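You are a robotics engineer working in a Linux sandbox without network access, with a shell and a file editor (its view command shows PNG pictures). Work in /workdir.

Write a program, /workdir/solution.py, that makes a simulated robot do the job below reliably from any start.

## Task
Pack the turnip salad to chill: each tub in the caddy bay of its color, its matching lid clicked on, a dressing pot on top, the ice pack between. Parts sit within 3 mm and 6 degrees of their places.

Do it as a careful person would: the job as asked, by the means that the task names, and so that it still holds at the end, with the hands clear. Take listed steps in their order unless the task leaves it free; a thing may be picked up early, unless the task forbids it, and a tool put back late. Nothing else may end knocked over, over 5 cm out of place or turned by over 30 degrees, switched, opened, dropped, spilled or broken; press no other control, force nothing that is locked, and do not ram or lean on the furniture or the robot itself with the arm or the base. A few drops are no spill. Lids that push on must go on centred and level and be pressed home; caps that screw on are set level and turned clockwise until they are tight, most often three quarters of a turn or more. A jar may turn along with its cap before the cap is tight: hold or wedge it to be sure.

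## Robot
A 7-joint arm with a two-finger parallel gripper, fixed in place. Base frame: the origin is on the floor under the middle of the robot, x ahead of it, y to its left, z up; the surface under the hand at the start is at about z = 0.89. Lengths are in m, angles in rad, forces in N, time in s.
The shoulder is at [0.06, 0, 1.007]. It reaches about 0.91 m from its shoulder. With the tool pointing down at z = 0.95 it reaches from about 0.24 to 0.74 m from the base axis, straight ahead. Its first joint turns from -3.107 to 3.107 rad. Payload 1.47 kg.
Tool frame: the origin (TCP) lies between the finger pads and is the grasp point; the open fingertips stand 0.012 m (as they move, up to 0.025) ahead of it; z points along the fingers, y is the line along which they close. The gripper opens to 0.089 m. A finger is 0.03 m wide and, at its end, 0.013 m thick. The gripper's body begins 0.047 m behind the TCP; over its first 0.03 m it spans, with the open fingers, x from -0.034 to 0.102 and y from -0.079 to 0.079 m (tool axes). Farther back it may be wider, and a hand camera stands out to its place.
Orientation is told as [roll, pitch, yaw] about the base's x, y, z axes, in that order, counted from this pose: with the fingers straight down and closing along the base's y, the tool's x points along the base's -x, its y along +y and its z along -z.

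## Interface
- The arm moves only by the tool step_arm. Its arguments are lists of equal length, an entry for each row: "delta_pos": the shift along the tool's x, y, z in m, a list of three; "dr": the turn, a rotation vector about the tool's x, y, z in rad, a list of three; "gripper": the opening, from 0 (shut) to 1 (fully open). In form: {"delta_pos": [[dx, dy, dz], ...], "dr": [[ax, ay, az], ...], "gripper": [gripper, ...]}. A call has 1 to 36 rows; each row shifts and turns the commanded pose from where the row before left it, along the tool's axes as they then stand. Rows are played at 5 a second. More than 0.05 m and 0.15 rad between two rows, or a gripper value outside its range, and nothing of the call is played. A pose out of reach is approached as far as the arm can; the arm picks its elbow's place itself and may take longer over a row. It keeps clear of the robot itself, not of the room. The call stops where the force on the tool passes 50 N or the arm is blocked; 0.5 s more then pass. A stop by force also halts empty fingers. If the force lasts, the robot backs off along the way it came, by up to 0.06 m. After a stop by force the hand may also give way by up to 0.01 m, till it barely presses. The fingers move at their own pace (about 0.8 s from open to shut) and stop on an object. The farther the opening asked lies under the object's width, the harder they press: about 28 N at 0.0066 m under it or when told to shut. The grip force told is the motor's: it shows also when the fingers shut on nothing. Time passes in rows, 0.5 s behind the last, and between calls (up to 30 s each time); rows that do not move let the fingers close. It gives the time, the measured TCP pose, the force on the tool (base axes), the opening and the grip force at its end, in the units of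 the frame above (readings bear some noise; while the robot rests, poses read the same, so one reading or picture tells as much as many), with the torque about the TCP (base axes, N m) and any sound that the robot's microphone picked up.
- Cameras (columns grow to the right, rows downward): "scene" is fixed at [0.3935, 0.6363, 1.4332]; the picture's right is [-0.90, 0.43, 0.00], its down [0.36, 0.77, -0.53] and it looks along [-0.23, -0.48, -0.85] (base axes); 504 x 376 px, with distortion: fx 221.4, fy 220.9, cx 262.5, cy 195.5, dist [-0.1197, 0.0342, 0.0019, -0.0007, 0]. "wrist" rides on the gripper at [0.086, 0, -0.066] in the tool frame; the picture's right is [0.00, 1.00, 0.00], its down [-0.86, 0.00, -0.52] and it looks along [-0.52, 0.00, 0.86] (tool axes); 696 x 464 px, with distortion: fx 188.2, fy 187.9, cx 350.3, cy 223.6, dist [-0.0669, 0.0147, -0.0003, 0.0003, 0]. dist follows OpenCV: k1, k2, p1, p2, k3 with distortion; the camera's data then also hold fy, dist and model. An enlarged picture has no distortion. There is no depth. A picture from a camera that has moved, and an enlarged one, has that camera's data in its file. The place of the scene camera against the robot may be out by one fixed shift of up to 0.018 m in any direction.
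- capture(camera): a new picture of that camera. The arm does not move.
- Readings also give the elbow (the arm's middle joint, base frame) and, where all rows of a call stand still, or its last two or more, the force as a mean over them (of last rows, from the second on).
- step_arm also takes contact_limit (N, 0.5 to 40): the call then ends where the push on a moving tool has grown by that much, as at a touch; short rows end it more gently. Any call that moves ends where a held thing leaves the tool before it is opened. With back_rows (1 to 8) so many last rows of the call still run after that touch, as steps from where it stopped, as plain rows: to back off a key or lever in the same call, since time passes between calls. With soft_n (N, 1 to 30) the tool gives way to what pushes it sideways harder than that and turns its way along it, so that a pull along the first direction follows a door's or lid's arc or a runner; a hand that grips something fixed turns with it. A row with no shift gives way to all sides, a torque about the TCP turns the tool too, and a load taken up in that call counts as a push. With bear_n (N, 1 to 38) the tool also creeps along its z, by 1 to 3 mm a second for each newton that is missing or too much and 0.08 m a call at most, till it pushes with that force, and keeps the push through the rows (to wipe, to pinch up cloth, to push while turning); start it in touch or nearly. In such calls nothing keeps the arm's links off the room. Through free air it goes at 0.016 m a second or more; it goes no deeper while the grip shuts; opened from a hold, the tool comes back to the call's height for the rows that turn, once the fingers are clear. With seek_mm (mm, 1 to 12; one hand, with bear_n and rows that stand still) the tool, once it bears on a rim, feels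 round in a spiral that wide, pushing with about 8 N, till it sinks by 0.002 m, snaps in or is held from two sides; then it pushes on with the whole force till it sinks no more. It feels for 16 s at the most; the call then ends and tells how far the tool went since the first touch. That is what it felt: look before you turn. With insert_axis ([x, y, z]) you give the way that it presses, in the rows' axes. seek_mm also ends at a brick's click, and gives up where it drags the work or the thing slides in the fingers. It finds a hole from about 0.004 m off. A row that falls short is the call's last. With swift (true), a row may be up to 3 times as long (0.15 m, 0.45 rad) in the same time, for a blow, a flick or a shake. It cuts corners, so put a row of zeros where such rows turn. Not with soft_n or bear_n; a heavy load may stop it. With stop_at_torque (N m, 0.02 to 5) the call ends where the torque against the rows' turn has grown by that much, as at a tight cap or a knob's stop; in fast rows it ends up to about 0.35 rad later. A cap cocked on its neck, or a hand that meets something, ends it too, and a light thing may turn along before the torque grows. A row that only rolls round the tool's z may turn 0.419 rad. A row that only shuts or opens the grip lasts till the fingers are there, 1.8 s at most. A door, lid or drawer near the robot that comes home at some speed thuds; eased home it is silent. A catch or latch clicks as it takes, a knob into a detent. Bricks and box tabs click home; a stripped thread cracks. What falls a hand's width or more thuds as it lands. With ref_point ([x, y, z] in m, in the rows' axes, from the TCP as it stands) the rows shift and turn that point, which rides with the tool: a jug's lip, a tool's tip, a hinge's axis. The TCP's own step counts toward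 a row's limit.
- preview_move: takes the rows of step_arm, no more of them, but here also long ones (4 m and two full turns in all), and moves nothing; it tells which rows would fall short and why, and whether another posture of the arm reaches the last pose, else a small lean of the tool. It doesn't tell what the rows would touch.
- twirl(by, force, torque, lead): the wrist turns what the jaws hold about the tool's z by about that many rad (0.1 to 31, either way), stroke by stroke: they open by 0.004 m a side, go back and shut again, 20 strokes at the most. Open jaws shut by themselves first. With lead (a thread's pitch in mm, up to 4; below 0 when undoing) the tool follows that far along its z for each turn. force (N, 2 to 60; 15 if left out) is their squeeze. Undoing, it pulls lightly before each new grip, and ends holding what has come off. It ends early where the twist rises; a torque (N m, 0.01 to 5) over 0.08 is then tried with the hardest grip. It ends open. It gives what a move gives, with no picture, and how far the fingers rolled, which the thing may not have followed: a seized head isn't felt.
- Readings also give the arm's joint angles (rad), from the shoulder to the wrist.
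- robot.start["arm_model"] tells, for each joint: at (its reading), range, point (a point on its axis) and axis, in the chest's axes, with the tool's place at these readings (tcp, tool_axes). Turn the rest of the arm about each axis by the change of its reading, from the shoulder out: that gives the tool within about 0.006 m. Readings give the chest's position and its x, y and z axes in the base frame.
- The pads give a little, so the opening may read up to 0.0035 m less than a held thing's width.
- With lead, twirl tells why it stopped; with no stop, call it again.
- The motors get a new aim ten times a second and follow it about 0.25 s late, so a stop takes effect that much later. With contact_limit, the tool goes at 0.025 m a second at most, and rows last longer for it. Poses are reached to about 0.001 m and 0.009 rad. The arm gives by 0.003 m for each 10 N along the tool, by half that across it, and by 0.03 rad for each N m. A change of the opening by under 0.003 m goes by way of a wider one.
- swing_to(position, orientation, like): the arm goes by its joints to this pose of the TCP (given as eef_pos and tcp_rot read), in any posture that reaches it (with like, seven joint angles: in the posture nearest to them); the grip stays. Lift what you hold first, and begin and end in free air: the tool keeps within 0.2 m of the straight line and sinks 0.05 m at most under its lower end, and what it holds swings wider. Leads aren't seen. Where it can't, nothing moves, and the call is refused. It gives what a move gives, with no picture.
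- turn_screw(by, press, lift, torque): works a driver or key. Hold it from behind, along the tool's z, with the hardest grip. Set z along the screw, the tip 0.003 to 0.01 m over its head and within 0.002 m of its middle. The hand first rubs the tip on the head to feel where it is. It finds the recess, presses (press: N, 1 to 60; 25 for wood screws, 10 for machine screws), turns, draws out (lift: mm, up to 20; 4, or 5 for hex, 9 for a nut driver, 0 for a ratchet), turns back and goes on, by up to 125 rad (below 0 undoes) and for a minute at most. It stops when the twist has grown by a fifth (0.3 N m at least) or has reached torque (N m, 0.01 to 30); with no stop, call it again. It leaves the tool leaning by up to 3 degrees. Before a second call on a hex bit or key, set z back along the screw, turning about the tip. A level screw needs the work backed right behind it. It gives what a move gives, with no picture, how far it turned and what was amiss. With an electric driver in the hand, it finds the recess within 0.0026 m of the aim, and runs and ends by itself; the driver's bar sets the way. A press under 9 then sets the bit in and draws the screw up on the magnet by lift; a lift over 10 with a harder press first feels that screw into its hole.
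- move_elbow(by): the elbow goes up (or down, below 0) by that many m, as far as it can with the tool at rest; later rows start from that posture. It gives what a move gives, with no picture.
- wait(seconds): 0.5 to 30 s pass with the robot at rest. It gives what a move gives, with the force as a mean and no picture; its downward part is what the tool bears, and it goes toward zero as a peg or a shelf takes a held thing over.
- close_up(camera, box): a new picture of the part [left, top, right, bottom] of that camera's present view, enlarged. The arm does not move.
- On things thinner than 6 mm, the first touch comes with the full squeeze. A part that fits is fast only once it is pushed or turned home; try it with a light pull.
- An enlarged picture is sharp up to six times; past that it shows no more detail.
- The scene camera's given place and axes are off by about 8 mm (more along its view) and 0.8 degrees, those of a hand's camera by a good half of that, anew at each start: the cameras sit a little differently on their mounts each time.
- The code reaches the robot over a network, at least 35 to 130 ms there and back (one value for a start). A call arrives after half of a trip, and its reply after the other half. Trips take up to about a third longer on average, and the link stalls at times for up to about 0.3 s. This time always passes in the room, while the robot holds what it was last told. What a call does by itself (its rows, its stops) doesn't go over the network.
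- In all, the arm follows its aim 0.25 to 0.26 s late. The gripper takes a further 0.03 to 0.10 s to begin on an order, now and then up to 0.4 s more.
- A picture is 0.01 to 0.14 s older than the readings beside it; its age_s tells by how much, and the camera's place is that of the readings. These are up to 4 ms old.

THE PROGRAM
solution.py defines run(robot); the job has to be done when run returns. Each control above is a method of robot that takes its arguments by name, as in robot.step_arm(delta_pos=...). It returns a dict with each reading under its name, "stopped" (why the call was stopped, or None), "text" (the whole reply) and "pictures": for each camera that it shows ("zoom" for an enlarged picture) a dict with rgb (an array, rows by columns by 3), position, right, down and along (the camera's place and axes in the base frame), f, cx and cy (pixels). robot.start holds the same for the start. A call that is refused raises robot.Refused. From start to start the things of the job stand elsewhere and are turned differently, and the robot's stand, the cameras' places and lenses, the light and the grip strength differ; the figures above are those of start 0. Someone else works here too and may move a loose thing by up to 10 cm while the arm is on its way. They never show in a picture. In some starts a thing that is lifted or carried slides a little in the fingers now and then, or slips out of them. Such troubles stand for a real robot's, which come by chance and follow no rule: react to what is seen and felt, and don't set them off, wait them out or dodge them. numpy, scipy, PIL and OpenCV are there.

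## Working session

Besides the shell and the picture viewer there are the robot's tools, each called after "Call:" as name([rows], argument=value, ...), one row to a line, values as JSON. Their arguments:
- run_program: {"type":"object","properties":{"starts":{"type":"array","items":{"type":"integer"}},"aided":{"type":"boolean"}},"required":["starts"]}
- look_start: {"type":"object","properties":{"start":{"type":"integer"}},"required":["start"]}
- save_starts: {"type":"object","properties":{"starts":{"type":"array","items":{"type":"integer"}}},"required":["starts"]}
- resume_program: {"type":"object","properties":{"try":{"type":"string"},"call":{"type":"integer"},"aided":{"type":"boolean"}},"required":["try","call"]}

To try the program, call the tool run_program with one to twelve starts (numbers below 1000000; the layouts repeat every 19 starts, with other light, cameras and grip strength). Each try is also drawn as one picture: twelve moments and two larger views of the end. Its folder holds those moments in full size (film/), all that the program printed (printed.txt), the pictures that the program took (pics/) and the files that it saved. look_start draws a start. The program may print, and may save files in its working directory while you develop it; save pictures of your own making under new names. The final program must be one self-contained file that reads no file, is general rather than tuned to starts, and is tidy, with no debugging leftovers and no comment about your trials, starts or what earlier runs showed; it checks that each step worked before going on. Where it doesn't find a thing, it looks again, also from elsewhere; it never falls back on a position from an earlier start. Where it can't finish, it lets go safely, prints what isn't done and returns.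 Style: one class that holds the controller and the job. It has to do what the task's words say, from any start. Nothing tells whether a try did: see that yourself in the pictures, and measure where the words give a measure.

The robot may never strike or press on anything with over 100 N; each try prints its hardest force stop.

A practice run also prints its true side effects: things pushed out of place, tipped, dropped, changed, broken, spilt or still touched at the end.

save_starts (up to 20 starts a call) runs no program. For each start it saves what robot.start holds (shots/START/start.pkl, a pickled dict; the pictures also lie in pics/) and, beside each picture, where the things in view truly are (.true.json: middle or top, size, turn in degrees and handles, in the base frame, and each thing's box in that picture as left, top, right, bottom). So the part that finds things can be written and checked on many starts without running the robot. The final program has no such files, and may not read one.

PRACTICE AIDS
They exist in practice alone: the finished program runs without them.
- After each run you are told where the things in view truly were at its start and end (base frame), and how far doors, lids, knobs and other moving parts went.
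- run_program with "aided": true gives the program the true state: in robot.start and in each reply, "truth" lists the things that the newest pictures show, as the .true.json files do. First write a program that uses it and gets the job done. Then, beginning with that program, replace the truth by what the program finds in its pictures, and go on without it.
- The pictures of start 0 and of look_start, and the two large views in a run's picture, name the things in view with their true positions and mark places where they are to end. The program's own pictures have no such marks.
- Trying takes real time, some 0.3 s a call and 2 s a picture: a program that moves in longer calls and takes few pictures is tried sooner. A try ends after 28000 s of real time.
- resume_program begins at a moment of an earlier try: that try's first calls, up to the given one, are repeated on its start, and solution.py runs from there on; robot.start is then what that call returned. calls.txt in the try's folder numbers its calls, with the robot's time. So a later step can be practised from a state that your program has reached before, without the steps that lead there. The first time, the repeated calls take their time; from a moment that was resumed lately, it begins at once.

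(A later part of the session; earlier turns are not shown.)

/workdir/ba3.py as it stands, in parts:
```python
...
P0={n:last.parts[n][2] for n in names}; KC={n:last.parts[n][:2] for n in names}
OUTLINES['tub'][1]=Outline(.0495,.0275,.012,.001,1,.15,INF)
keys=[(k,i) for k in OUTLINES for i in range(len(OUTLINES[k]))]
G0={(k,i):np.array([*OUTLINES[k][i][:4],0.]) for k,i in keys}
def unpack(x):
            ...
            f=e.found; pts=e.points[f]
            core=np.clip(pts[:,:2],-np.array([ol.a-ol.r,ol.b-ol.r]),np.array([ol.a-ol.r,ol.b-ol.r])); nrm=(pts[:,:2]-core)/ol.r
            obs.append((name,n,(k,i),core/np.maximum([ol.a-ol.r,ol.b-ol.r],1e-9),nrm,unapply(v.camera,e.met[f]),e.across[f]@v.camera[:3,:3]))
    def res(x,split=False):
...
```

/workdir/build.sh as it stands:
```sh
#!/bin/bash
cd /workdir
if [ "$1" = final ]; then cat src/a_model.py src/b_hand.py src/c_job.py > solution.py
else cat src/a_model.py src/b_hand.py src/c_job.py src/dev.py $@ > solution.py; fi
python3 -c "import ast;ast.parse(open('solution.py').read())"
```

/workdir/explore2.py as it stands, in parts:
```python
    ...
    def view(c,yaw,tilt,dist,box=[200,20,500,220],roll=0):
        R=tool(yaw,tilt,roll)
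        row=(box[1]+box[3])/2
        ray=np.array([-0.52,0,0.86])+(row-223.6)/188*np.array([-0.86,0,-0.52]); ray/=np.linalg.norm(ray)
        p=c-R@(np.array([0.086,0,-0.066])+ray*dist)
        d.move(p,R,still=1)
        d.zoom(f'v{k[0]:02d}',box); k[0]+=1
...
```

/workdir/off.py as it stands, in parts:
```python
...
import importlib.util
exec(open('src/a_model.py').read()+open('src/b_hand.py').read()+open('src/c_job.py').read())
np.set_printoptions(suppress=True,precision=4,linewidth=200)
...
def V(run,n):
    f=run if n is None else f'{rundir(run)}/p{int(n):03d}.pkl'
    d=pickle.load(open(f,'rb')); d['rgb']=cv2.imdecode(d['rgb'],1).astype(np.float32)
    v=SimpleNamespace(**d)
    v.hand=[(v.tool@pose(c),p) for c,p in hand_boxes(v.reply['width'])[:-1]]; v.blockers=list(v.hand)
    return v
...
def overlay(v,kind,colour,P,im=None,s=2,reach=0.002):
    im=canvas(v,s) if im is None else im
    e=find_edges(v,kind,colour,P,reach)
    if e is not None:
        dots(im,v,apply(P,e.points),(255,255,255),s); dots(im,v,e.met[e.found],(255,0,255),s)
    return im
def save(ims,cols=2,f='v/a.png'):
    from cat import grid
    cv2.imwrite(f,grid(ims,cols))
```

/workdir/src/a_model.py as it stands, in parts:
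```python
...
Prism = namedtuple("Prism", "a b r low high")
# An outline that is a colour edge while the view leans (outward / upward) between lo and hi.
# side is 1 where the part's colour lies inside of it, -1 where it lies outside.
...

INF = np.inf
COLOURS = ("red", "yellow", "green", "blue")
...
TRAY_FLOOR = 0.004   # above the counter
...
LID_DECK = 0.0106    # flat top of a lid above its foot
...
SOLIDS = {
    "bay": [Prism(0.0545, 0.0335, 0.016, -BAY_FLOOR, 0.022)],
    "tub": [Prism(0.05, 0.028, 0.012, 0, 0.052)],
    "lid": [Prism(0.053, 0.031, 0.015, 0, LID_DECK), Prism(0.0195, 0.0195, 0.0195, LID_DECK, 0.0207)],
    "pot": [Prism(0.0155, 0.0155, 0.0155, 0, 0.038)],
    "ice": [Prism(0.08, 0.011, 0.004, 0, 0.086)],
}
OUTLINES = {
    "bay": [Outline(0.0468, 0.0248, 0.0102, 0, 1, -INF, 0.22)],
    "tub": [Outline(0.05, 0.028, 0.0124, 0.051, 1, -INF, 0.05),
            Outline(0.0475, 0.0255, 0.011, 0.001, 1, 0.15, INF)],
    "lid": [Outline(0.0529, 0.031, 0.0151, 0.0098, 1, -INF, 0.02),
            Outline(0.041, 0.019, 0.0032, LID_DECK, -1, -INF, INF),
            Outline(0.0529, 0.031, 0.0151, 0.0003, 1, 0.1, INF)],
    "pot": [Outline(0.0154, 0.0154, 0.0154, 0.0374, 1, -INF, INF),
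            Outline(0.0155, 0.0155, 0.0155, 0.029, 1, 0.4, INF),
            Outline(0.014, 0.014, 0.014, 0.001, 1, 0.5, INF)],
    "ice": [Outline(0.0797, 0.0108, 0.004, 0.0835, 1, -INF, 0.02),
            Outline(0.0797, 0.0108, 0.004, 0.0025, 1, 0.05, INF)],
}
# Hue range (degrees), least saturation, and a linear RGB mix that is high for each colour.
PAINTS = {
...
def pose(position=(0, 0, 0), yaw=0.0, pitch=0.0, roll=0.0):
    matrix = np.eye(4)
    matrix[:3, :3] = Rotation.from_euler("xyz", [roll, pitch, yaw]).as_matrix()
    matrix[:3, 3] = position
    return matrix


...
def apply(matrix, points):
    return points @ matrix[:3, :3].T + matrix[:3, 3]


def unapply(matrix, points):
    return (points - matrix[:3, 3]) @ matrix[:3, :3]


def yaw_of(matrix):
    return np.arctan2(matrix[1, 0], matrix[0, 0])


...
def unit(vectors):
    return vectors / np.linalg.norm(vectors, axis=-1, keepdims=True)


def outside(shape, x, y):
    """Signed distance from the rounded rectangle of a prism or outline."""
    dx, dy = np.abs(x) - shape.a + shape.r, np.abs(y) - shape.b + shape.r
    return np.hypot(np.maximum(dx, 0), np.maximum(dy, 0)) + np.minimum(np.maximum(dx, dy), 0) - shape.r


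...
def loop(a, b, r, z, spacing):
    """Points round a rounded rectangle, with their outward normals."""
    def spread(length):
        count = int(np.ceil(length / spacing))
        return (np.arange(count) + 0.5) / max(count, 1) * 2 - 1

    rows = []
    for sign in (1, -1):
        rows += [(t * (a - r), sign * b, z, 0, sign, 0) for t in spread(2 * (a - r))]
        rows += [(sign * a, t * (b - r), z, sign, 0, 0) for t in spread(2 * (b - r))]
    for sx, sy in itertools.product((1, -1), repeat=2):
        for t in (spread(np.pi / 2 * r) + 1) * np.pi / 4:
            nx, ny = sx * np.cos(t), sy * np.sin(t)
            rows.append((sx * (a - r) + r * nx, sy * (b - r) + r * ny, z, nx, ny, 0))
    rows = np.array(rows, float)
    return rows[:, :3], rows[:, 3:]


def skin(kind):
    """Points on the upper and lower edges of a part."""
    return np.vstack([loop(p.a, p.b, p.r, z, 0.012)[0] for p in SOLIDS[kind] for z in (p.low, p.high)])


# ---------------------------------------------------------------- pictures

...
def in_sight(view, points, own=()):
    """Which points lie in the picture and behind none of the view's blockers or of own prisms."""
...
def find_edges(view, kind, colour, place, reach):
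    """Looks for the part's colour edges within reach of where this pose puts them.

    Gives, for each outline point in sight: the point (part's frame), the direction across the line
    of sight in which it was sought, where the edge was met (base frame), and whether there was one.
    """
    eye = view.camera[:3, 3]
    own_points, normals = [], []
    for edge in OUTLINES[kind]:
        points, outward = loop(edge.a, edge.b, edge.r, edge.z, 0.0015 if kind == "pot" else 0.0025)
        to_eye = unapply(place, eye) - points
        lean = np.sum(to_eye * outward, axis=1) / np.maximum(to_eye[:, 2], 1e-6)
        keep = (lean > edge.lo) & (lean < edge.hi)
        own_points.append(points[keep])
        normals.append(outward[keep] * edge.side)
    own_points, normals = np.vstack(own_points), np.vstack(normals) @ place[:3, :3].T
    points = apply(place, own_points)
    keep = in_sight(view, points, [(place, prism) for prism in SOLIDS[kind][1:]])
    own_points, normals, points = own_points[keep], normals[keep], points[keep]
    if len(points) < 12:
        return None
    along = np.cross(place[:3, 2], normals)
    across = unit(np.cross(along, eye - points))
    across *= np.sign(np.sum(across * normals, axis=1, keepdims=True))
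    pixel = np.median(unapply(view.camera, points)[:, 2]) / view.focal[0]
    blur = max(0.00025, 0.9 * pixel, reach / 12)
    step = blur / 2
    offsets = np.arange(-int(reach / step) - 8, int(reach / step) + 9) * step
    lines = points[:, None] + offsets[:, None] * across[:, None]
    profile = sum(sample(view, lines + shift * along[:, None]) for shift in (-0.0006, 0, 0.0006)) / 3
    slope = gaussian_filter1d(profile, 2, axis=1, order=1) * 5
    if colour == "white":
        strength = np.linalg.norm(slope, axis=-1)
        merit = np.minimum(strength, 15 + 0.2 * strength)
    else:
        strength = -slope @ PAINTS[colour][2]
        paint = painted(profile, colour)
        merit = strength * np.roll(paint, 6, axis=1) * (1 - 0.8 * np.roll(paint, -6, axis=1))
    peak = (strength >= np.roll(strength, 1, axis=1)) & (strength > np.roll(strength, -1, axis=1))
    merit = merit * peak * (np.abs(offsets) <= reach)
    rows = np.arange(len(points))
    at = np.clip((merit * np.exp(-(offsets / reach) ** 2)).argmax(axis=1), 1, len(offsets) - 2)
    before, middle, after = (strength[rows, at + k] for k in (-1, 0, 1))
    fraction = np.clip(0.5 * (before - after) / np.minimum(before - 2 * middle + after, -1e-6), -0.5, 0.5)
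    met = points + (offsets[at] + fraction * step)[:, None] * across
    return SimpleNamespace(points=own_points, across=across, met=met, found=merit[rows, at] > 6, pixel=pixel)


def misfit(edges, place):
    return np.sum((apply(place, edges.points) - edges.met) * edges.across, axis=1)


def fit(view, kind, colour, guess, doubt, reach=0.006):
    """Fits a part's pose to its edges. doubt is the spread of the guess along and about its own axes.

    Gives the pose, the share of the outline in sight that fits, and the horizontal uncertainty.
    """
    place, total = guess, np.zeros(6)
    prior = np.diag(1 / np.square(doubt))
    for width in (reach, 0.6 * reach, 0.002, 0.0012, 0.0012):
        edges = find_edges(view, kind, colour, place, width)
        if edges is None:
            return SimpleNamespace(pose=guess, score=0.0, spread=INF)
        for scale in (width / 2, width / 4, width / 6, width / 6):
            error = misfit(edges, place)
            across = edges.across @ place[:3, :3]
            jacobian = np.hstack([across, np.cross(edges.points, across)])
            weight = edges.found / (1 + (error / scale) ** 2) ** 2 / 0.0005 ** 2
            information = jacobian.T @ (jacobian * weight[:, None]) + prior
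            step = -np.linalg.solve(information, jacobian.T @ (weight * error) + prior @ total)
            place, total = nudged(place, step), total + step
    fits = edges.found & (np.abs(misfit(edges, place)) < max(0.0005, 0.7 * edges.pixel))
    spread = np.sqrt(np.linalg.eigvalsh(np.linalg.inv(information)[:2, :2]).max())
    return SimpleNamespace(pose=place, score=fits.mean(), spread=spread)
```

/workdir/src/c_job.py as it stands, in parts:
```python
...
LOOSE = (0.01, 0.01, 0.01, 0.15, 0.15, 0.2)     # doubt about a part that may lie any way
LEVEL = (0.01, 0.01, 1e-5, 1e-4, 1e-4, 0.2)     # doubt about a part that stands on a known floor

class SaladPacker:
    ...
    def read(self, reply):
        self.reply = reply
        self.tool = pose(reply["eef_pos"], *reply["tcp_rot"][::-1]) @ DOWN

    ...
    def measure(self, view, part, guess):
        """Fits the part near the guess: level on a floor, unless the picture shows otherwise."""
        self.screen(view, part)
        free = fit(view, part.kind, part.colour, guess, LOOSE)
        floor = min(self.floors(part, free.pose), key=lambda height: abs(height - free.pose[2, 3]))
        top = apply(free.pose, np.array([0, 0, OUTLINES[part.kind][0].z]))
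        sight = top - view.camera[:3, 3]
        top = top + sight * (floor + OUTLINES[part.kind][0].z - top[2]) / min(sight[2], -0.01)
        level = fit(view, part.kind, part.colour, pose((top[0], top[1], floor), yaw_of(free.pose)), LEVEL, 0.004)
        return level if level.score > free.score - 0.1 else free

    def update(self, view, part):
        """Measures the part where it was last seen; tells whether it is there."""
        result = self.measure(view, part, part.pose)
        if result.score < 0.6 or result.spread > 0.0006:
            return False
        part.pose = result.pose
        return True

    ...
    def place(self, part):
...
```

```bash
cd /workdir; python3 - <<'E'
s=open('src/a_model.py').read()
old=s[s.index("# An outline that is a colour edge"):s.index("INF = np.inf")]
new='''# An edge of a part, rounded with the radius bead about the height z. It shows as a change of colour
# while the view leans (outward / upward) between lo and hi; side is 1 where the part's colour lies
# inside of it and -1 where it lies outside.
Outline = namedtuple("Outline", "a b r z bead side lo hi")

'''
s=s.replace(old,new)
old=s[s.index("OUTLINES = {"):s.index("# Hue range")]
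new='''OUTLINES = {
    "bay": [Outline(0.047, 0.0249, 0.0102, -0.0005, 0.0007, 1, -INF, 0.22)],
    "tub": [Outline(0.0501, 0.028, 0.0123, 0.0501, 0.0023, 1, -INF, 0.05),
            Outline(0.0499, 0.0279, 0.0123, 0.0024, 0, 1, 0.15, INF),
            Outline(0.047, 0.025, 0.009, 0.051, 0.0005, -1, 0.15, INF)],
    "lid": [Outline(0.053, 0.0311, 0.0153, 0.0089, 0.002, 1, -INF, 0.02),
            Outline(0.041, 0.019, 0.0034, LID_DECK, 0, -1, -INF, INF),
            Outline(0.0527, 0.0309, 0.015, 0, 0, 1, 0.1, INF)],
    "pot": [Outline(0.0155, 0.0155, 0.0155, 0.0374, 0, 1, -INF, INF),
            Outline(0.0156, 0.0156, 0.0156, 0.029, 0, 1, 0.4, INF)],
    "ice": [Outline(0.08, 0.011, 0.0062, 0.0806, 0.0054, 1, -INF, 0.02),
            Outline(0.08, 0.011, 0.0062, 0.0054, 0.0054, 1, 0.05, INF)],
}
'''
s=s.replace(old,new)
old=s[s.index("    own_points, normals = [], []"):s.index("    pixel = np.median(unapply(view.camera")]
new='''    rows = []
    for edge in OUTLINES[kind]:
        points, outward = loop(edge.a, edge.b, edge.r, edge.z, 0.0015 if kind == "pot" else 0.0025)
        to_eye = unapply(place, eye) - points
        lean = np.sum(to_eye * outward, axis=1) / np.maximum(to_eye[:, 2], 1e-6)
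        normals = outward * edge.side
        table = np.column_stack([points - edge.bead * normals, normals, np.full(len(points), edge.bead)])
        rows.append(table[(lean > edge.lo) & (lean < edge.hi)])
    rows = np.vstack(rows)
    rows = rows[in_sight(view, apply(place, rows[:, :3]), [(place, prism) for prism in SOLIDS[kind][1:]])]
    if len(rows) < 12:
        return None
    cores, normals, beads = rows[:, :3], rows[:, 3:6] @ place[:3, :3].T, rows[:, 6]
    points = apply(place, cores)
    along = np.cross(place[:3, 2], normals)
    across = unit(np.cross(along, eye - points))
    across *= np.sign(np.sum(across * normals, axis=1, keepdims=True))
'''
s=s.replace(old,new)
s=s.replace("lines = points[:, None] + offsets[:, None] * across[:, None]","lines = points[:, None] + (offsets + beads[:, None])[..., None] * across[:, None]")
s=s.replace("SimpleNamespace(points=own_points,","SimpleNamespace(points=cores,")
open('src/a_model.py','w').write(s)

s=open('ba3.py').read()
s=s.replace("OUTLINES['tub'][1]=Outline(.0495,.0275,.012,.001,1,.15,INF)\n","")
s=s.replace("np.array([*OUTLINES[k][i][:4],0.])","np.array(OUTLINES[k][i][:5])")
s=s.replace("nrm=(pts[:,:2]-core)/ol.r","nrm=(pts[:,:2]-core)/(ol.r-ol.bead*ol.side)")
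s=s.replace("unapply(v.camera,e.met[f])","unapply(v.camera,e.met[f]+ol.bead*e.across[f])")
open('ba3.py','w').write(s)
E
time python3 ba3.py
```

```text
0 0.0977645702665305 [ 0.1858 -0.1159 -0.5539 -0.678  -2.6051  0.8374  0.0051]
1 0.0976447423716581 [ 0.1587 -0.1054 -0.5382 -0.6079 -2.447   0.7675  0.0061]
2 0.09771783432197727 [ 0.1591 -0.112  -0.524  -0.6356 -2.4539  0.7545  0.0048]
('bay', 0) [47.01 24.94 10.19 -0.73  0.96] med 0.102
('tub', 0) [50.12 28.04 12.25 50.    2.56] med 0.106
('tub', 1) [50.06 28.23 12.77  3.06 -0.02] med 0.114
('tub', 2) [48.07 26.27 10.91 51.97  0.55] med 0.068
('lid', 0) [53.   31.11 15.34  8.82  2.19] med 0.089
('lid', 1) [41.   19.02  3.38 10.79 -0.37] med 0.109
('lid', 2) [52.7  30.82 14.87 -0.2   0.01] med 0.126
('pot', 0) [15.48 15.5  15.5  37.3  -0.09] med 0.107
('pot', 1) [15.68 15.6  15.6  29.05 -0.  ] med 0.075
('ice', 0) [80.01 11.05  5.95 80.31  6.29] med 0.071
('ice', 1) [79.74 11.2   6.76  5.37  5.4 ] med 0.099
('pot for the yellow lid', 29, ('pot', 0)) 68 0.04 0.28
('green lid', 52, ('lid', 0)) 103 -0.15 0.27
real	0m41.382s
user	0m45.629s
sys	0m0.892s
```

```bash
cd /workdir; python3 - <<'E'
s=open('src/a_model.py').read()
old=s[s.index("OUTLINES = {"):s.index("# Hue range")]
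new='''OUTLINES = {
    "bay": [Outline(0.047, 0.0249, 0.0102, -0.0006, 0.0008, 1, -INF, 0.22)],
    "tub": [Outline(0.0501, 0.028, 0.0123, 0.05, 0.0025, 1, -INF, 0.05),
            Outline(0.05, 0.0281, 0.0125, 0.0029, 0, 1, 0.15, INF),
            Outline(0.0481, 0.0262, 0.0108, 0.0519, 0.0005, -1, 0.15, INF)],
    "lid": [Outline(0.053, 0.0311, 0.0153, 0.0089, 0.0021, 1, -INF, 0.02),
            Outline(0.0412, 0.0192, 0.0036, 0.0109, 0, -1, -INF, INF),
            Outline(0.0528, 0.0309, 0.015, 0, 0, 1, 0.1, INF)],
    "pot": [Outline(0.0155, 0.0155, 0.0155, 0.0373, 0, 1, -INF, INF),
            Outline(0.0156, 0.0156, 0.0156, 0.029, 0, 1, 0.4, INF)],
    "ice": [Outline(0.08, 0.011, 0.006, 0.0804, 0.0058, 1, -INF, 0.02),
            Outline(0.0799, 0.0111, 0.0062, 0.0054, 0.0054, 1, 0.05, INF)],
}
'''
new=new.replace("0.0412, 0.0192, 0.0036, 0.0109","0.041, 0.019, 0.0034, 0.0109")
s=s.replace(old,new)
open('src/a_model.py','w').write(s)
E
./build.sh
```

```text
(no output)
```

Call:
run_program(starts=[0], aided=true)

```text
start 0: the program ran to its end; ended at 346 s after 169 calls; force stops 0; side effects: none; picture: runs/011_start0/film.png
truly, at the start (base frame, m): stoneware caddy middle [0.364, 0.283, 0.905], turned -48.0 degrees; red salad tub middle [0.129, 0.442, 0.92], turned -44.0 degrees; dressing pot middle [0.18, 0.354, 0.913], turned -46.0 degrees; yellow salad tub middle [0.103, 0.6, 0.92], turned -45.0 degrees; dressing pot middle [0.214, 0.387, 0.913], turned -46.0 degrees; green salad tub middle [0.194, 0.506, 0.92], turned -46.0 degrees; dressing pot middle [0.247, 0.419, 0.913], turned -46.0 degrees; blue salad tub middle [0.037, 0.535, 0.92], turned -47.0 degrees; dressing pot middle [0.281, 0.452, 0.913], turned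 -46.0 degrees; ice pack middle [0.511, 0.137, 0.937], turned 49.0 degrees; red tub lid middle [0.718, 0.02, 0.904], turned -42.0 degrees; yellow tub lid middle [0.657, -0.051, 0.904], turned -41.0 degrees; green tub lid middle [0.555, 0.037, 0.904], turned -40.0 degrees; blue tub lid middle [0.616, 0.108, 0.904], turned -39.0 degrees; tub tray middle [0.138, 0.497, 0.896], turned -46.0 degrees; salad bowl lid middle [0.405, 0.616, 0.9], turned 155.0 degrees
truly, at the end (base frame, m): stoneware caddy middle [0.364, 0.283, 0.905], turned -48.0 degrees; red salad tub middle [0.129, 0.442, 0.92], turned -44.0 degrees; dressing pot middle [0.18, 0.354, 0.913], turned -46.0 degrees; yellow salad tub middle [0.103, 0.6, 0.92], turned -45.0 degrees; dressing pot middle [0.214, 0.387, 0.913], turned -46.0 degrees; green salad tub middle [0.194, 0.506, 0.92], turned -46.0 degrees; dressing pot middle [0.247, 0.419, 0.913], turned -46.0 degrees; blue salad tub middle [0.037, 0.535, 0.92], turned -47.0 degrees; dressing pot middle [0.281, 0.452, 0.913], turned -46.0 degrees; ice pack middle [0.511, 0.137, 0.937], turned 49.0 degrees; red tub lid middle [0.718, 0.02, 0.904], turned -42.0 degrees; yellow tub lid middle [0.657, -0.051, 0.904], turned -41.0 degrees; green tub lid middle [0.555, 0.037, 0.904], turned -40.0 degrees; blue tub lid middle [0.616, 0.108, 0.904], turned -39.0 degrees; lid tray middle [0.613, 0.049, 0.896], turned -41.0 degrees
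truly, parts that move: processor speed dial turns from 0 (shut) to 100 (open) degrees: 0 at the start, 0 to 0 on the way, 0 at the end
3  1.8  5.4] yaw 0.2 truetilt 0
  p10 update red tub False sc 1.00 sp 1.09 z 0.8947 tilt 0.2 err [-0.3 -0.4  0.7] yaw 0.5 truetilt 0
  p13 discover red tub [0.129 0.442 0.896] err [-0.2 -0.4  2.4] yaw 0.5 truetilt 0
  p14 update red tub False sc 1.00 sp 1.05 z 0.8947 tilt 0.4 err [-0.6 -0.4  0.7] yaw 0.5 truetilt 0
  p24 discover red tub [0.128 0.441 0.893] err [-1.5 -1.  -0.5] yaw 0.7 truetilt 0
  p25 update red tub False sc 1.00 sp 1.14 z 0.8944 tilt 0.8 err [-0.5 -0.5  0.4] yaw 0.5 truetilt 0
  p27 discover red tub [0.128 0.443 0.896] err [-1.   0.3  2.2] yaw 0.6 truetilt 0
  p28 update red tub False sc 1.00 sp 1.05 z 0.8945 tilt 1.1 err [-0.6 -0.5  0.5] yaw 0.5 truetilt 0
the red tub is nowhere to be seen
  p31 discover red tub [0.129 0.443 0.896] err [-0.4 -0.2  2.3] yaw 0.5 truetilt 0
  p32 update red tub False sc 1.00 sp 1.07 z 0.8947 tilt 0.5 err [-0.7 -0.8  0.7] yaw 0.5 truetilt 0
  p42 discover red tub [0.127 0.441 0.893] err [-1.9 -0.9 -0.5] yaw 0.5 truetilt 0
  p43 update red tub False sc 1.00 sp 1.09 z 0.8950 tilt 0.2 err [-0.6 -1.   1. ] yaw 0.5 truetilt 0
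  p45 discover red tub [0.128 0.443 0.897] err [-1.   0.5  3.2] yaw 0.9 truetilt 0
  p46 update red tub False sc 1.00 sp 1.09 z 0.8946 tilt 0.3 err [-0.6 -0.7  0.6] yaw 0.5 truetilt 0
the red tub is nowhere to be seen
  p49 discover red tub [0.129 0.442 0.896] err [-0.6 -0.7  1.7] yaw 0.7 truetilt 0
  p50 update red tub False sc 1.00 sp 1.09 z 0.8948 tilt 0.3 err [-0.5 -0.9  0.8] yaw 0.5 truetilt 0
  p60 discover red tub [0.127 0.441 0.893] err [-1.5 -0.9 -0.5] yaw 0.5 truetilt 0
  p61 update red tub False sc 1.00 sp 1.05 z 0.8945 tilt 0.2 err [-0.7 -0.5  0.5] yaw 0.5 truetilt 0
  p63 discover red tub [0.128 0.443 0.896] err [-0.7  0.3  2.5] yaw 0.7 truetilt 0
  p64 update red tub False sc 1.00 sp 1.06 z 0.8947 tilt 0.3 err [-0.6 -0.8  0.7] yaw 0.6 truetilt 0
the red tub is nowhere to be seen
  p67 discover red tub [0.129 0.442 0.895] err [-0.4 -0.5  1.4] yaw 0.9 truetilt 0
  p68 update red tub False sc 1.00 sp 1.07 z 0.8949 tilt 0.7 err [-0.7 -0.8  0.9] yaw 0.5 truetilt 0
  p78 discover red tub [0.129 0.442 0.895] err [-0.6 -0.9  0.6] yaw 0.5 truetilt 0
  p79 update red tub False sc 1.00 sp 1.09 z 0.8948 tilt 0.3 err [-0.8 -1.   0.8] yaw 0.5 truetilt 0
  p81 discover red tub [0.128 0.442 0.896] err [-1.3  0.2  2.3] yaw 0.7 truetilt 0
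  p82 update red tub False sc 1.00 sp 1.11 z 0.8948 tilt 0.2 err [-0.3 -0.8  0.8] yaw 0.5 truetilt 0
the red tub is nowhere to be seen
gave up on the red tub
```

```bash
cd /workdir; head -24 runs/011_start0/printed.txt; cat > t1.py <<'E'
from off import *
v=V('011',10); k,c,P,_=v.parts['red tub']
free=fit(v,k,c,P,LOOSE); print(free)
lev=fit(v,k,c,pose((*free.pose[:2,3],v.counter+TRAY_FLOOR),yaw_of(free.pose)),LEVEL,.004); print(lev)
for r in (free,lev):
    e=find_edges(v,k,c,r.pose,.0012); print(np.c_[e.points*1000,misfit(e,r.pose)*1000,e.found].round(2)[::4])
save([overlay(v,k,c,lev.pose,s=2)],1)
E
python3 t1.py
```

```text
  p0 discover red bay [0.375 0.36  0.895] err [ 4.2 -2.2 -4.4] yaw 0.4 truetilt 0
  p0 discover yellow bay [0.449 0.278 0.896] err [ 5.5 -2.9 -3.2] yaw 0.4 truetilt 0
  p0 discover green bay [0.287 0.281 0.893] err [ 2.7 -3.8 -5.9] yaw 0.1 truetilt 0
  p0 discover blue bay [0.362 0.199 0.897] err [ 4.6 -4.3 -2.2] yaw 0.3 truetilt 0
  calib [-5.38  1.52 -1.16  0.54 -0.52 -0.17 -0.55] (np.float64(0.08873230771643188), 20)
  p6 discover pot for the red lid [0.28  0.453 0.893] err [-0.8  1.2 -0.5] yaw 0.0 truetilt 0
  p6 discover pot for the yellow lid [0.213 0.387 0.893] err [-1.2 -0.2 -0.5] yaw 0.0 truetilt 0
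  p6 discover pot for the green lid [0.179 0.354 0.893] err [-0.6 -0.3 -0.5] yaw 0.0 truetilt 0
  p6 discover pot for the blue lid [0.247 0.42  0.893] err [-0.5  1.  -0.5] yaw 0.0 truetilt 0
  p6 discover ice pack [0.511 0.138 0.895] err [-0.1  1.1  1. ] yaw 0.3 truetilt 0
  p7 discover red tub [0.129 0.441 0.896] err [-0.4 -0.7  2. ] yaw 0.7 truetilt 0
  p7 discover yellow tub [0.104 0.598 0.897] err [-0.  -1.9  2.8] yaw 0.3 truetilt 0
  p7 discover blue tub [0.035 0.534 0.893] err [-1.8 -0.7 -0.5] yaw 0.6 truetilt 0
  p8 discover red lid [0.722 0.019 0.889] err [ 4.1 -0.8 -4.2] yaw 0.2 truetilt 0
  p8 discover yellow lid [ 0.657 -0.051  0.893] err [ 0.3 -0.2 -0.2] yaw 0.3 truetilt 0
  p8 discover green lid [0.555 0.037 0.893] err [-0.4 -0.2 -0.2] yaw 0.3 truetilt 0
  p8 discover blue lid [0.616 0.108 0.893] err [ 0.2  0.4 -0.2] yaw 0.3 truetilt 0
  p9 discover green tub [0.192 0.508 0.899] err [-1.3  1.8  5.4] yaw 0.2 truetilt 0
  p10 update red tub False sc 1.00 sp 1.09 z 0.8947 tilt 0.2 err [-0.3 -0.4  0.7] yaw 0.5 truetilt 0
  p13 discover red tub [0.129 0.442 0.896] err [-0.2 -0.4  2.4] yaw 0.5 truetilt 0
  p14 update red tub False sc 1.00 sp 1.05 z 0.8947 tilt 0.4 err [-0.6 -0.4  0.7] yaw 0.5 truetilt 0
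  p24 discover red tub [0.128 0.441 0.893] err [-1.5 -1.  -0.5] yaw 0.7 truetilt 0
  p25 update red tub False sc 1.00 sp 1.14 z 0.8944 tilt 0.8 err [-0.5 -0.5  0.4] yaw 0.5 truetilt 0
  p27 discover red tub [0.128 0.443 0.896] err [-1.   0.3  2.2] yaw 0.6 truetilt 0
namespace(pose=array([[-0.7254, -0.6883,  0.0021,  0.1287],
       [ 0.6883, -0.7254, -0.0019,  0.4417],
       [ 0.0028,  0.0001,  1.    ,  0.8947],
       [ 0.    ,  0.    ,  0.    ,  1.    ]]), score=np.float64(1.0), spread=np.float64(0.001111633395281395))
namespace(pose=array([[-0.7256, -0.6881,  0.    ,  0.1284],
       [ 0.6881, -0.7256, -0.    ,  0.4417],
       [ 0.    , -0.    ,  1.    ,  0.8935],
       [ 0.    ,  0.    ,  0.    ,  1.    ]]), score=np.float64(0.7666666666666667), spread=np.float64(0.00012385595735426785))
[[-36.58  25.5   50.    -0.07   1.  ]
 [-26.83  25.5   50.    -0.12   1.  ]
 [-17.07  25.5   50.    -0.06   1.  ]
 [ -7.32  25.5   50.    -0.04   1.  ]
 [  2.44  25.5   50.     0.01   1.  ]
 [ 12.19  25.5   50.     0.     1.  ]
 [ 21.95  25.5   50.     0.07   1.  ]
 [ 31.7   25.5   50.    -0.09   1.  ]
 [ 47.6  -12.08  50.     0.03   1.  ]
 [ 47.6   -2.42  50.     0.08   1.  ]
 [ 47.6    7.25  50.     0.03   1.  ]
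 [-36.58 -25.5   50.    -0.11   1.  ]
 [-26.83 -25.5   50.    -0.05   1.  ]
 [-17.07 -25.5   50.    -0.04   1.  ]
 [ -7.32 -25.5   50.    -0.04   1.  ]
 [  2.44 -25.5   50.    -0.11   1.  ]
 [ 12.19 -25.5   50.    -0.07   1.  ]
 [ 21.95 -25.5   50.     0.07   1.  ]
 [ 31.7  -25.5   50.    -0.08   1.  ]
 [-47.6  -12.08  50.    -0.     1.  ]
 [-47.6   -2.42  50.    -0.1    1.  ]
 [-47.6    7.25  50.     0.18   1.  ]
 [ 47.55  16.66  50.     0.09   1.  ]
 [ 44.02  23.28  50.     0.     1.  ]
 [ 47.55 -16.66  50.     0.11   1.  ]
 [ 44.02 -23.28  50.    -0.05   1.  ]
 [-47.55  16.66  50.     0.19   1.  ]
 [-44.02  23.28  50.    -0.05   1.  ]
 [-47.55 -16.66  50.     0.18   1.  ]
 [-44.02 -23.28  50.     0.08   1.  ]]
[[-36.58  25.5   50.    -0.17   1.  ]
 [-26.83  25.5   50.    -0.16   1.  ]
 [-17.07  25.5   50.    -0.08   1.  ]
 [ -7.32  25.5   50.    -0.1    1.  ]
 [  2.44  25.5   50.    -0.05   1.  ]
 [ 12.19  25.5   50.    -0.05   1.  ]
 [ 21.95  25.5   50.     0.02   1.  ]
 [ 31.7   25.5   50.    -0.14   1.  ]
 [ 47.6  -12.08  50.     0.     1.  ]
 [ 47.6   -2.42  50.     0.04   1.  ]
 [ 47.6    7.25  50.    -0.01   1.  ]
 [-36.58 -25.5   50.    -0.42   1.  ]
 [-26.83 -25.5   50.    -0.42   1.  ]
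 [-17.07 -25.5   50.    -0.39   1.  ]
 [ -7.32 -25.5   50.    -0.43   1.  ]
 [  2.44 -25.5   50.    -0.46   1.  ]
 [ 12.19 -25.5   50.    -0.45   1.  ]
 [ 21.95 -25.5   50.    -0.34   1.  ]
 [ 31.7  -25.5   50.    -0.47   1.  ]
 [-47.6  -12.08  50.    -0.74   1.  ]
 [-47.6   -2.42  50.    -0.82   1.  ]
 [-47.6    7.25  50.    -0.54   1.  ]
 [ 47.55  16.66  50.     0.05   1.  ]
 [ 44.02  23.28  50.    -0.02   1.  ]
 [ 47.55 -16.66  50.     0.05   1.  ]
 [ 44.02 -23.28  50.    -0.35   1.  ]
 [-47.55  16.66  50.    -0.51   1.  ]
 [-44.02  23.28  50.    -0.46   1.  ]
 [-47.55 -16.66  50.    -0.56   1.  ]
 [-44.02 -23.28  50.    -0.61   1.  ]]
```

```bash
cd /workdir; python3 - <<'E'
s=open('src/a_model.py').read()
s=s.replace("""    spread = np.sqrt(np.linalg.eigvalsh(np.linalg.inv(information)[:2, :2]).max())
""","""    top = OUTLINES[kind][0].z
    sway = np.array([(1, 0, 0, 0, top, 0), (0, 1, 0, -top, 0, 0)])
    spread = np.sqrt(np.linalg.eigvalsh(sway @ np.linalg.inv(information) @ sway.T).max())
""")
open('src/a_model.py','w').write(s)
s=open('src/c_job.py').read()
s=s.replace("LEVEL = (0.01, 0.01, 1e-5,","LEVEL = (0.01, 0.01, 3e-4,")
old=s[s.index("        top = apply(free.pose, np.array([0, 0, OUTLINES[part.kind][0].z]))\n        sight"):s.index("    def update(self, view, part):")]
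new='''        level = fit(view, part.kind, part.colour, standing(view, part.kind, free.pose, floor), LEVEL, 0.004)
        level.pose = standing(view, part.kind, level.pose, floor)
        return level if level.score > free.score - 0.1 else free

'''
s=s.replace(old,new)
open('src/c_job.py','w').write(s)
s=open('src/a_model.py').read()
s+='''

def standing(view, kind, place, floor):
    """The level pose at this height in which the part's top shows where it does in the given pose."""
    rise = OUTLINES[kind][0].z
    top = apply(place, np.array([0, 0, rise]))
    sight = top - view.camera[:3, 3]
    top += sight * (floor + rise - top[2]) / min(sight[2], -0.01)
    return pose((top[0], top[1], floor), yaw_of(place))
'''
open('src/a_model.py','w').write(s)
E
./build.sh; python3 t1.py | grep score
```

```text
       [ 0.    ,  0.    ,  0.    ,  1.    ]]), score=np.float64(1.0), spread=np.float64(0.0002813073423855096))
       [ 0.    ,  0.    ,  0.    ,  1.    ]]), score=np.float64(1.0), spread=np.float64(0.000118042298949084))
```

Call:
run_program(starts=[0], aided=true)

```text
start 0: the program ran to its end; ended at 583 s after 473 calls; force stops 0; side effects: none; picture: runs/012_start0/film.png
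truly, at the start (base frame, m): stoneware caddy middle [0.364, 0.283, 0.905], turned -48.0 degrees; red salad tub middle [0.129, 0.442, 0.92], turned -44.0 degrees; dressing pot middle [0.18, 0.354, 0.913], turned -46.0 degrees; yellow salad tub middle [0.103, 0.6, 0.92], turned -45.0 degrees; dressing pot middle [0.214, 0.387, 0.913], turned -46.0 degrees; green salad tub middle [0.194, 0.506, 0.92], turned -46.0 degrees; dressing pot middle [0.247, 0.419, 0.913], turned -46.0 degrees; blue salad tub middle [0.037, 0.535, 0.92], turned -47.0 degrees; dressing pot middle [0.281, 0.452, 0.913], turned -46.0 degrees; ice pack middle [0.511, 0.137, 0.937], turned 49.0 degrees; red tub lid middle [0.718, 0.02, 0.904], turned -42.0 degrees; yellow tub lid middle [0.657, -0.051, 0.904], turned -41.0 degrees; green tub lid middle [0.555, 0.037, 0.904], turned -40.0 degrees; blue tub lid middle [0.616, 0.108, 0.904], turned -39.0 degrees; tub tray middle [0.138, 0.497, 0.896], turned -46.0 degrees; salad bowl lid middle [0.405, 0.616, 0.9], turned 155.0 degrees
truly, at the end (base frame, m): stoneware caddy middle [0.364, 0.283, 0.905], turned -48.0 degrees; red salad tub middle [0.372, 0.363, 0.925], turned -48.0 degrees; dressing pot middle [0.359, 0.205, 0.973], turned -76.0 degrees; yellow salad tub middle [0.444, 0.283, 0.925], turned -47.0 degrees; dressing pot middle [0.372, 0.363, 0.973], turned -75.0 degrees; green salad tub middle [0.284, 0.285, 0.925], turned -48.0 degrees; dressing pot middle [0.445, 0.282, 0.973], turned -75.0 degrees; blue salad tub middle [0.358, 0.205, 0.925], turned -48.0 degrees; dressing pot middle [0.283, 0.286, 0.973], turned -46.0 degrees; ice pack middle [0.365, 0.283, 0.942], turned 132.0 degrees; red tub lid middle [0.372, 0.363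, 0.954], turned -48.0 degrees; yellow tub lid middle [0.444, 0.283, 0.954], turned -47.0 degrees; green tub lid middle [0.284, 0.285, 0.954], turned -48.0 degrees; blue tub lid middle [0.358, 0.205, 0.954], turned -48.0 degrees; sponge middle [0.658, 0.247, 0.906]; lid tray middle [0.613, 0.049, 0.896], turned -41.0 degrees
truly, parts that move: processor speed dial turns from 0 (shut) to 100 (open) degrees: 0 at the start, 0 to 0 on the way, 0 at the end
d [ 0.5  0.2 -0.3] [-0.2  0.2  0. ] pitch 0.03 err [ 0.  -0.9 -0.1] yaw 0.0 truetilt 2
  lower True gap 1.7 off [-0.2 -1.   1.7] j [1.414, -0.438, -0.466, 2.34, -0.162, 1.19, -0.077]
  p87 update pot for the green lid True sc 1.00 sp 0.12 z 0.9528 tilt 0.0 err [ 0.3 -0.6 -1.2] yaw 0.0 truetilt 0
  seated True [0.9 0.9 0. ] t 503.9 cpu 63
packed the pot for the green lid
  p88 update pot for the blue lid True sc 1.00 sp 0.10 z 0.8930 tilt 0.0 err [ 0.4 -0.5 -1. ] yaw 0.0 truetilt 0
  p89 update pot for the blue lid True sc 0.84 sp 0.28 z 0.8930 tilt 0.0 err [-0.  -1.2 -1. ] yaw 0.0 truetilt 0
  p90 update blue lid True sc 0.98 sp 0.08 z 0.9422 tilt 0.0 err [ 0.5 -0.6 -1.5] yaw -0.6 truetilt 0
  p91 grip pot for the blue lid d [-0.4  0.7 -1.1] [-0.7 -0.3  0.1] pitch 0.01 err [ 0.4 -0.4  0.6] yaw 0.0 truetilt 0
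  lower True gap 1.6 off [0.9 0.1 1.6] j [1.201, -0.452, -0.525, 2.34, -0.229, 1.197, 0.112]
  p92 update pot for the blue lid True sc 1.00 sp 0.13 z 0.9528 tilt 0.0 err [ 0.  -0.1 -1.2] yaw 0.0 truetilt 0
  seated True [-0.  -0.7  0. ] t 536.0 cpu 70
packed the pot for the blue lid
  p93 update red lid True sc 0.97 sp 0.08 z 0.9422 tilt 0.0 err [-0.8 -0.5 -1.5] yaw 0.1 truetilt 0
  p94 update yellow lid True sc 0.96 sp 0.08 z 0.9422 tilt 0.0 err [ 0.2 -0.7 -1.5] yaw -0.3 truetilt 0
  p95 update green lid True sc 0.95 sp 0.09 z 0.9422 tilt 0.0 err [-0.   0.1 -1.5] yaw -0.3 truetilt 0
  p96 update blue lid True sc 0.98 sp 0.08 z 0.9422 tilt 0.0 err [ 0.2 -0.8 -1.5] yaw 0.4 truetilt 0
  p97 update ice pack True sc 0.97 sp 0.25 z 0.8930 tilt 0.0 err [-0.9 -0.4 -1. ] yaw 0.2 truetilt 0
  p98 update ice pack True sc 0.98 sp 0.57 z 0.8930 tilt 0.0 err [-2.2 -2.  -1. ] yaw 0.2 truetilt 0
  p99 grip ice pack d [-3.9  0.7 -0.3] [-0.3  1.3  0. ] pitch 0.0 err [ 4.1 -4.5 -0.9] yaw 0.3 truetilt 0
  lower False gap 22.8 off [ 0.1  0.  22.8] j [1.674, -0.293, -0.81, 2.129, -0.239, 1.237, -1.347]
  p100 grip ice pack d [ 0.1  0.1 -0.2] [-0.1  0.1 -0.1] pitch -0.02 err [ 4.2 -4.4  0.1] yaw 0.2 truetilt 2
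  lower False gap 21.6 off [ 0.3 -0.6 21.6] j [1.642, -0.276, -0.784, 2.126, -0.232, 1.239, -1.356]
  p101 grip ice pack d [ 5.  -0.1 -1.1] [ 0.  -1.   0.1] pitch -0.02 err [0.1 0.1 0.4] yaw 0.1 truetilt 1
  lower True gap 1.6 off [ 0.9 -0.9  1.6] j [1.602, -0.267, -0.785, 2.185, -0.209, 1.162, -1.386]
  p102 update ice pack True sc 1.00 sp 0.27 z 0.8982 tilt 0.0 err [-0.  -0.2 -0.8] yaw 0.2 truetilt 0
  seated True [ 1.  -0.1  0. ] t 581.4 cpu 76
packed the ice pack
```

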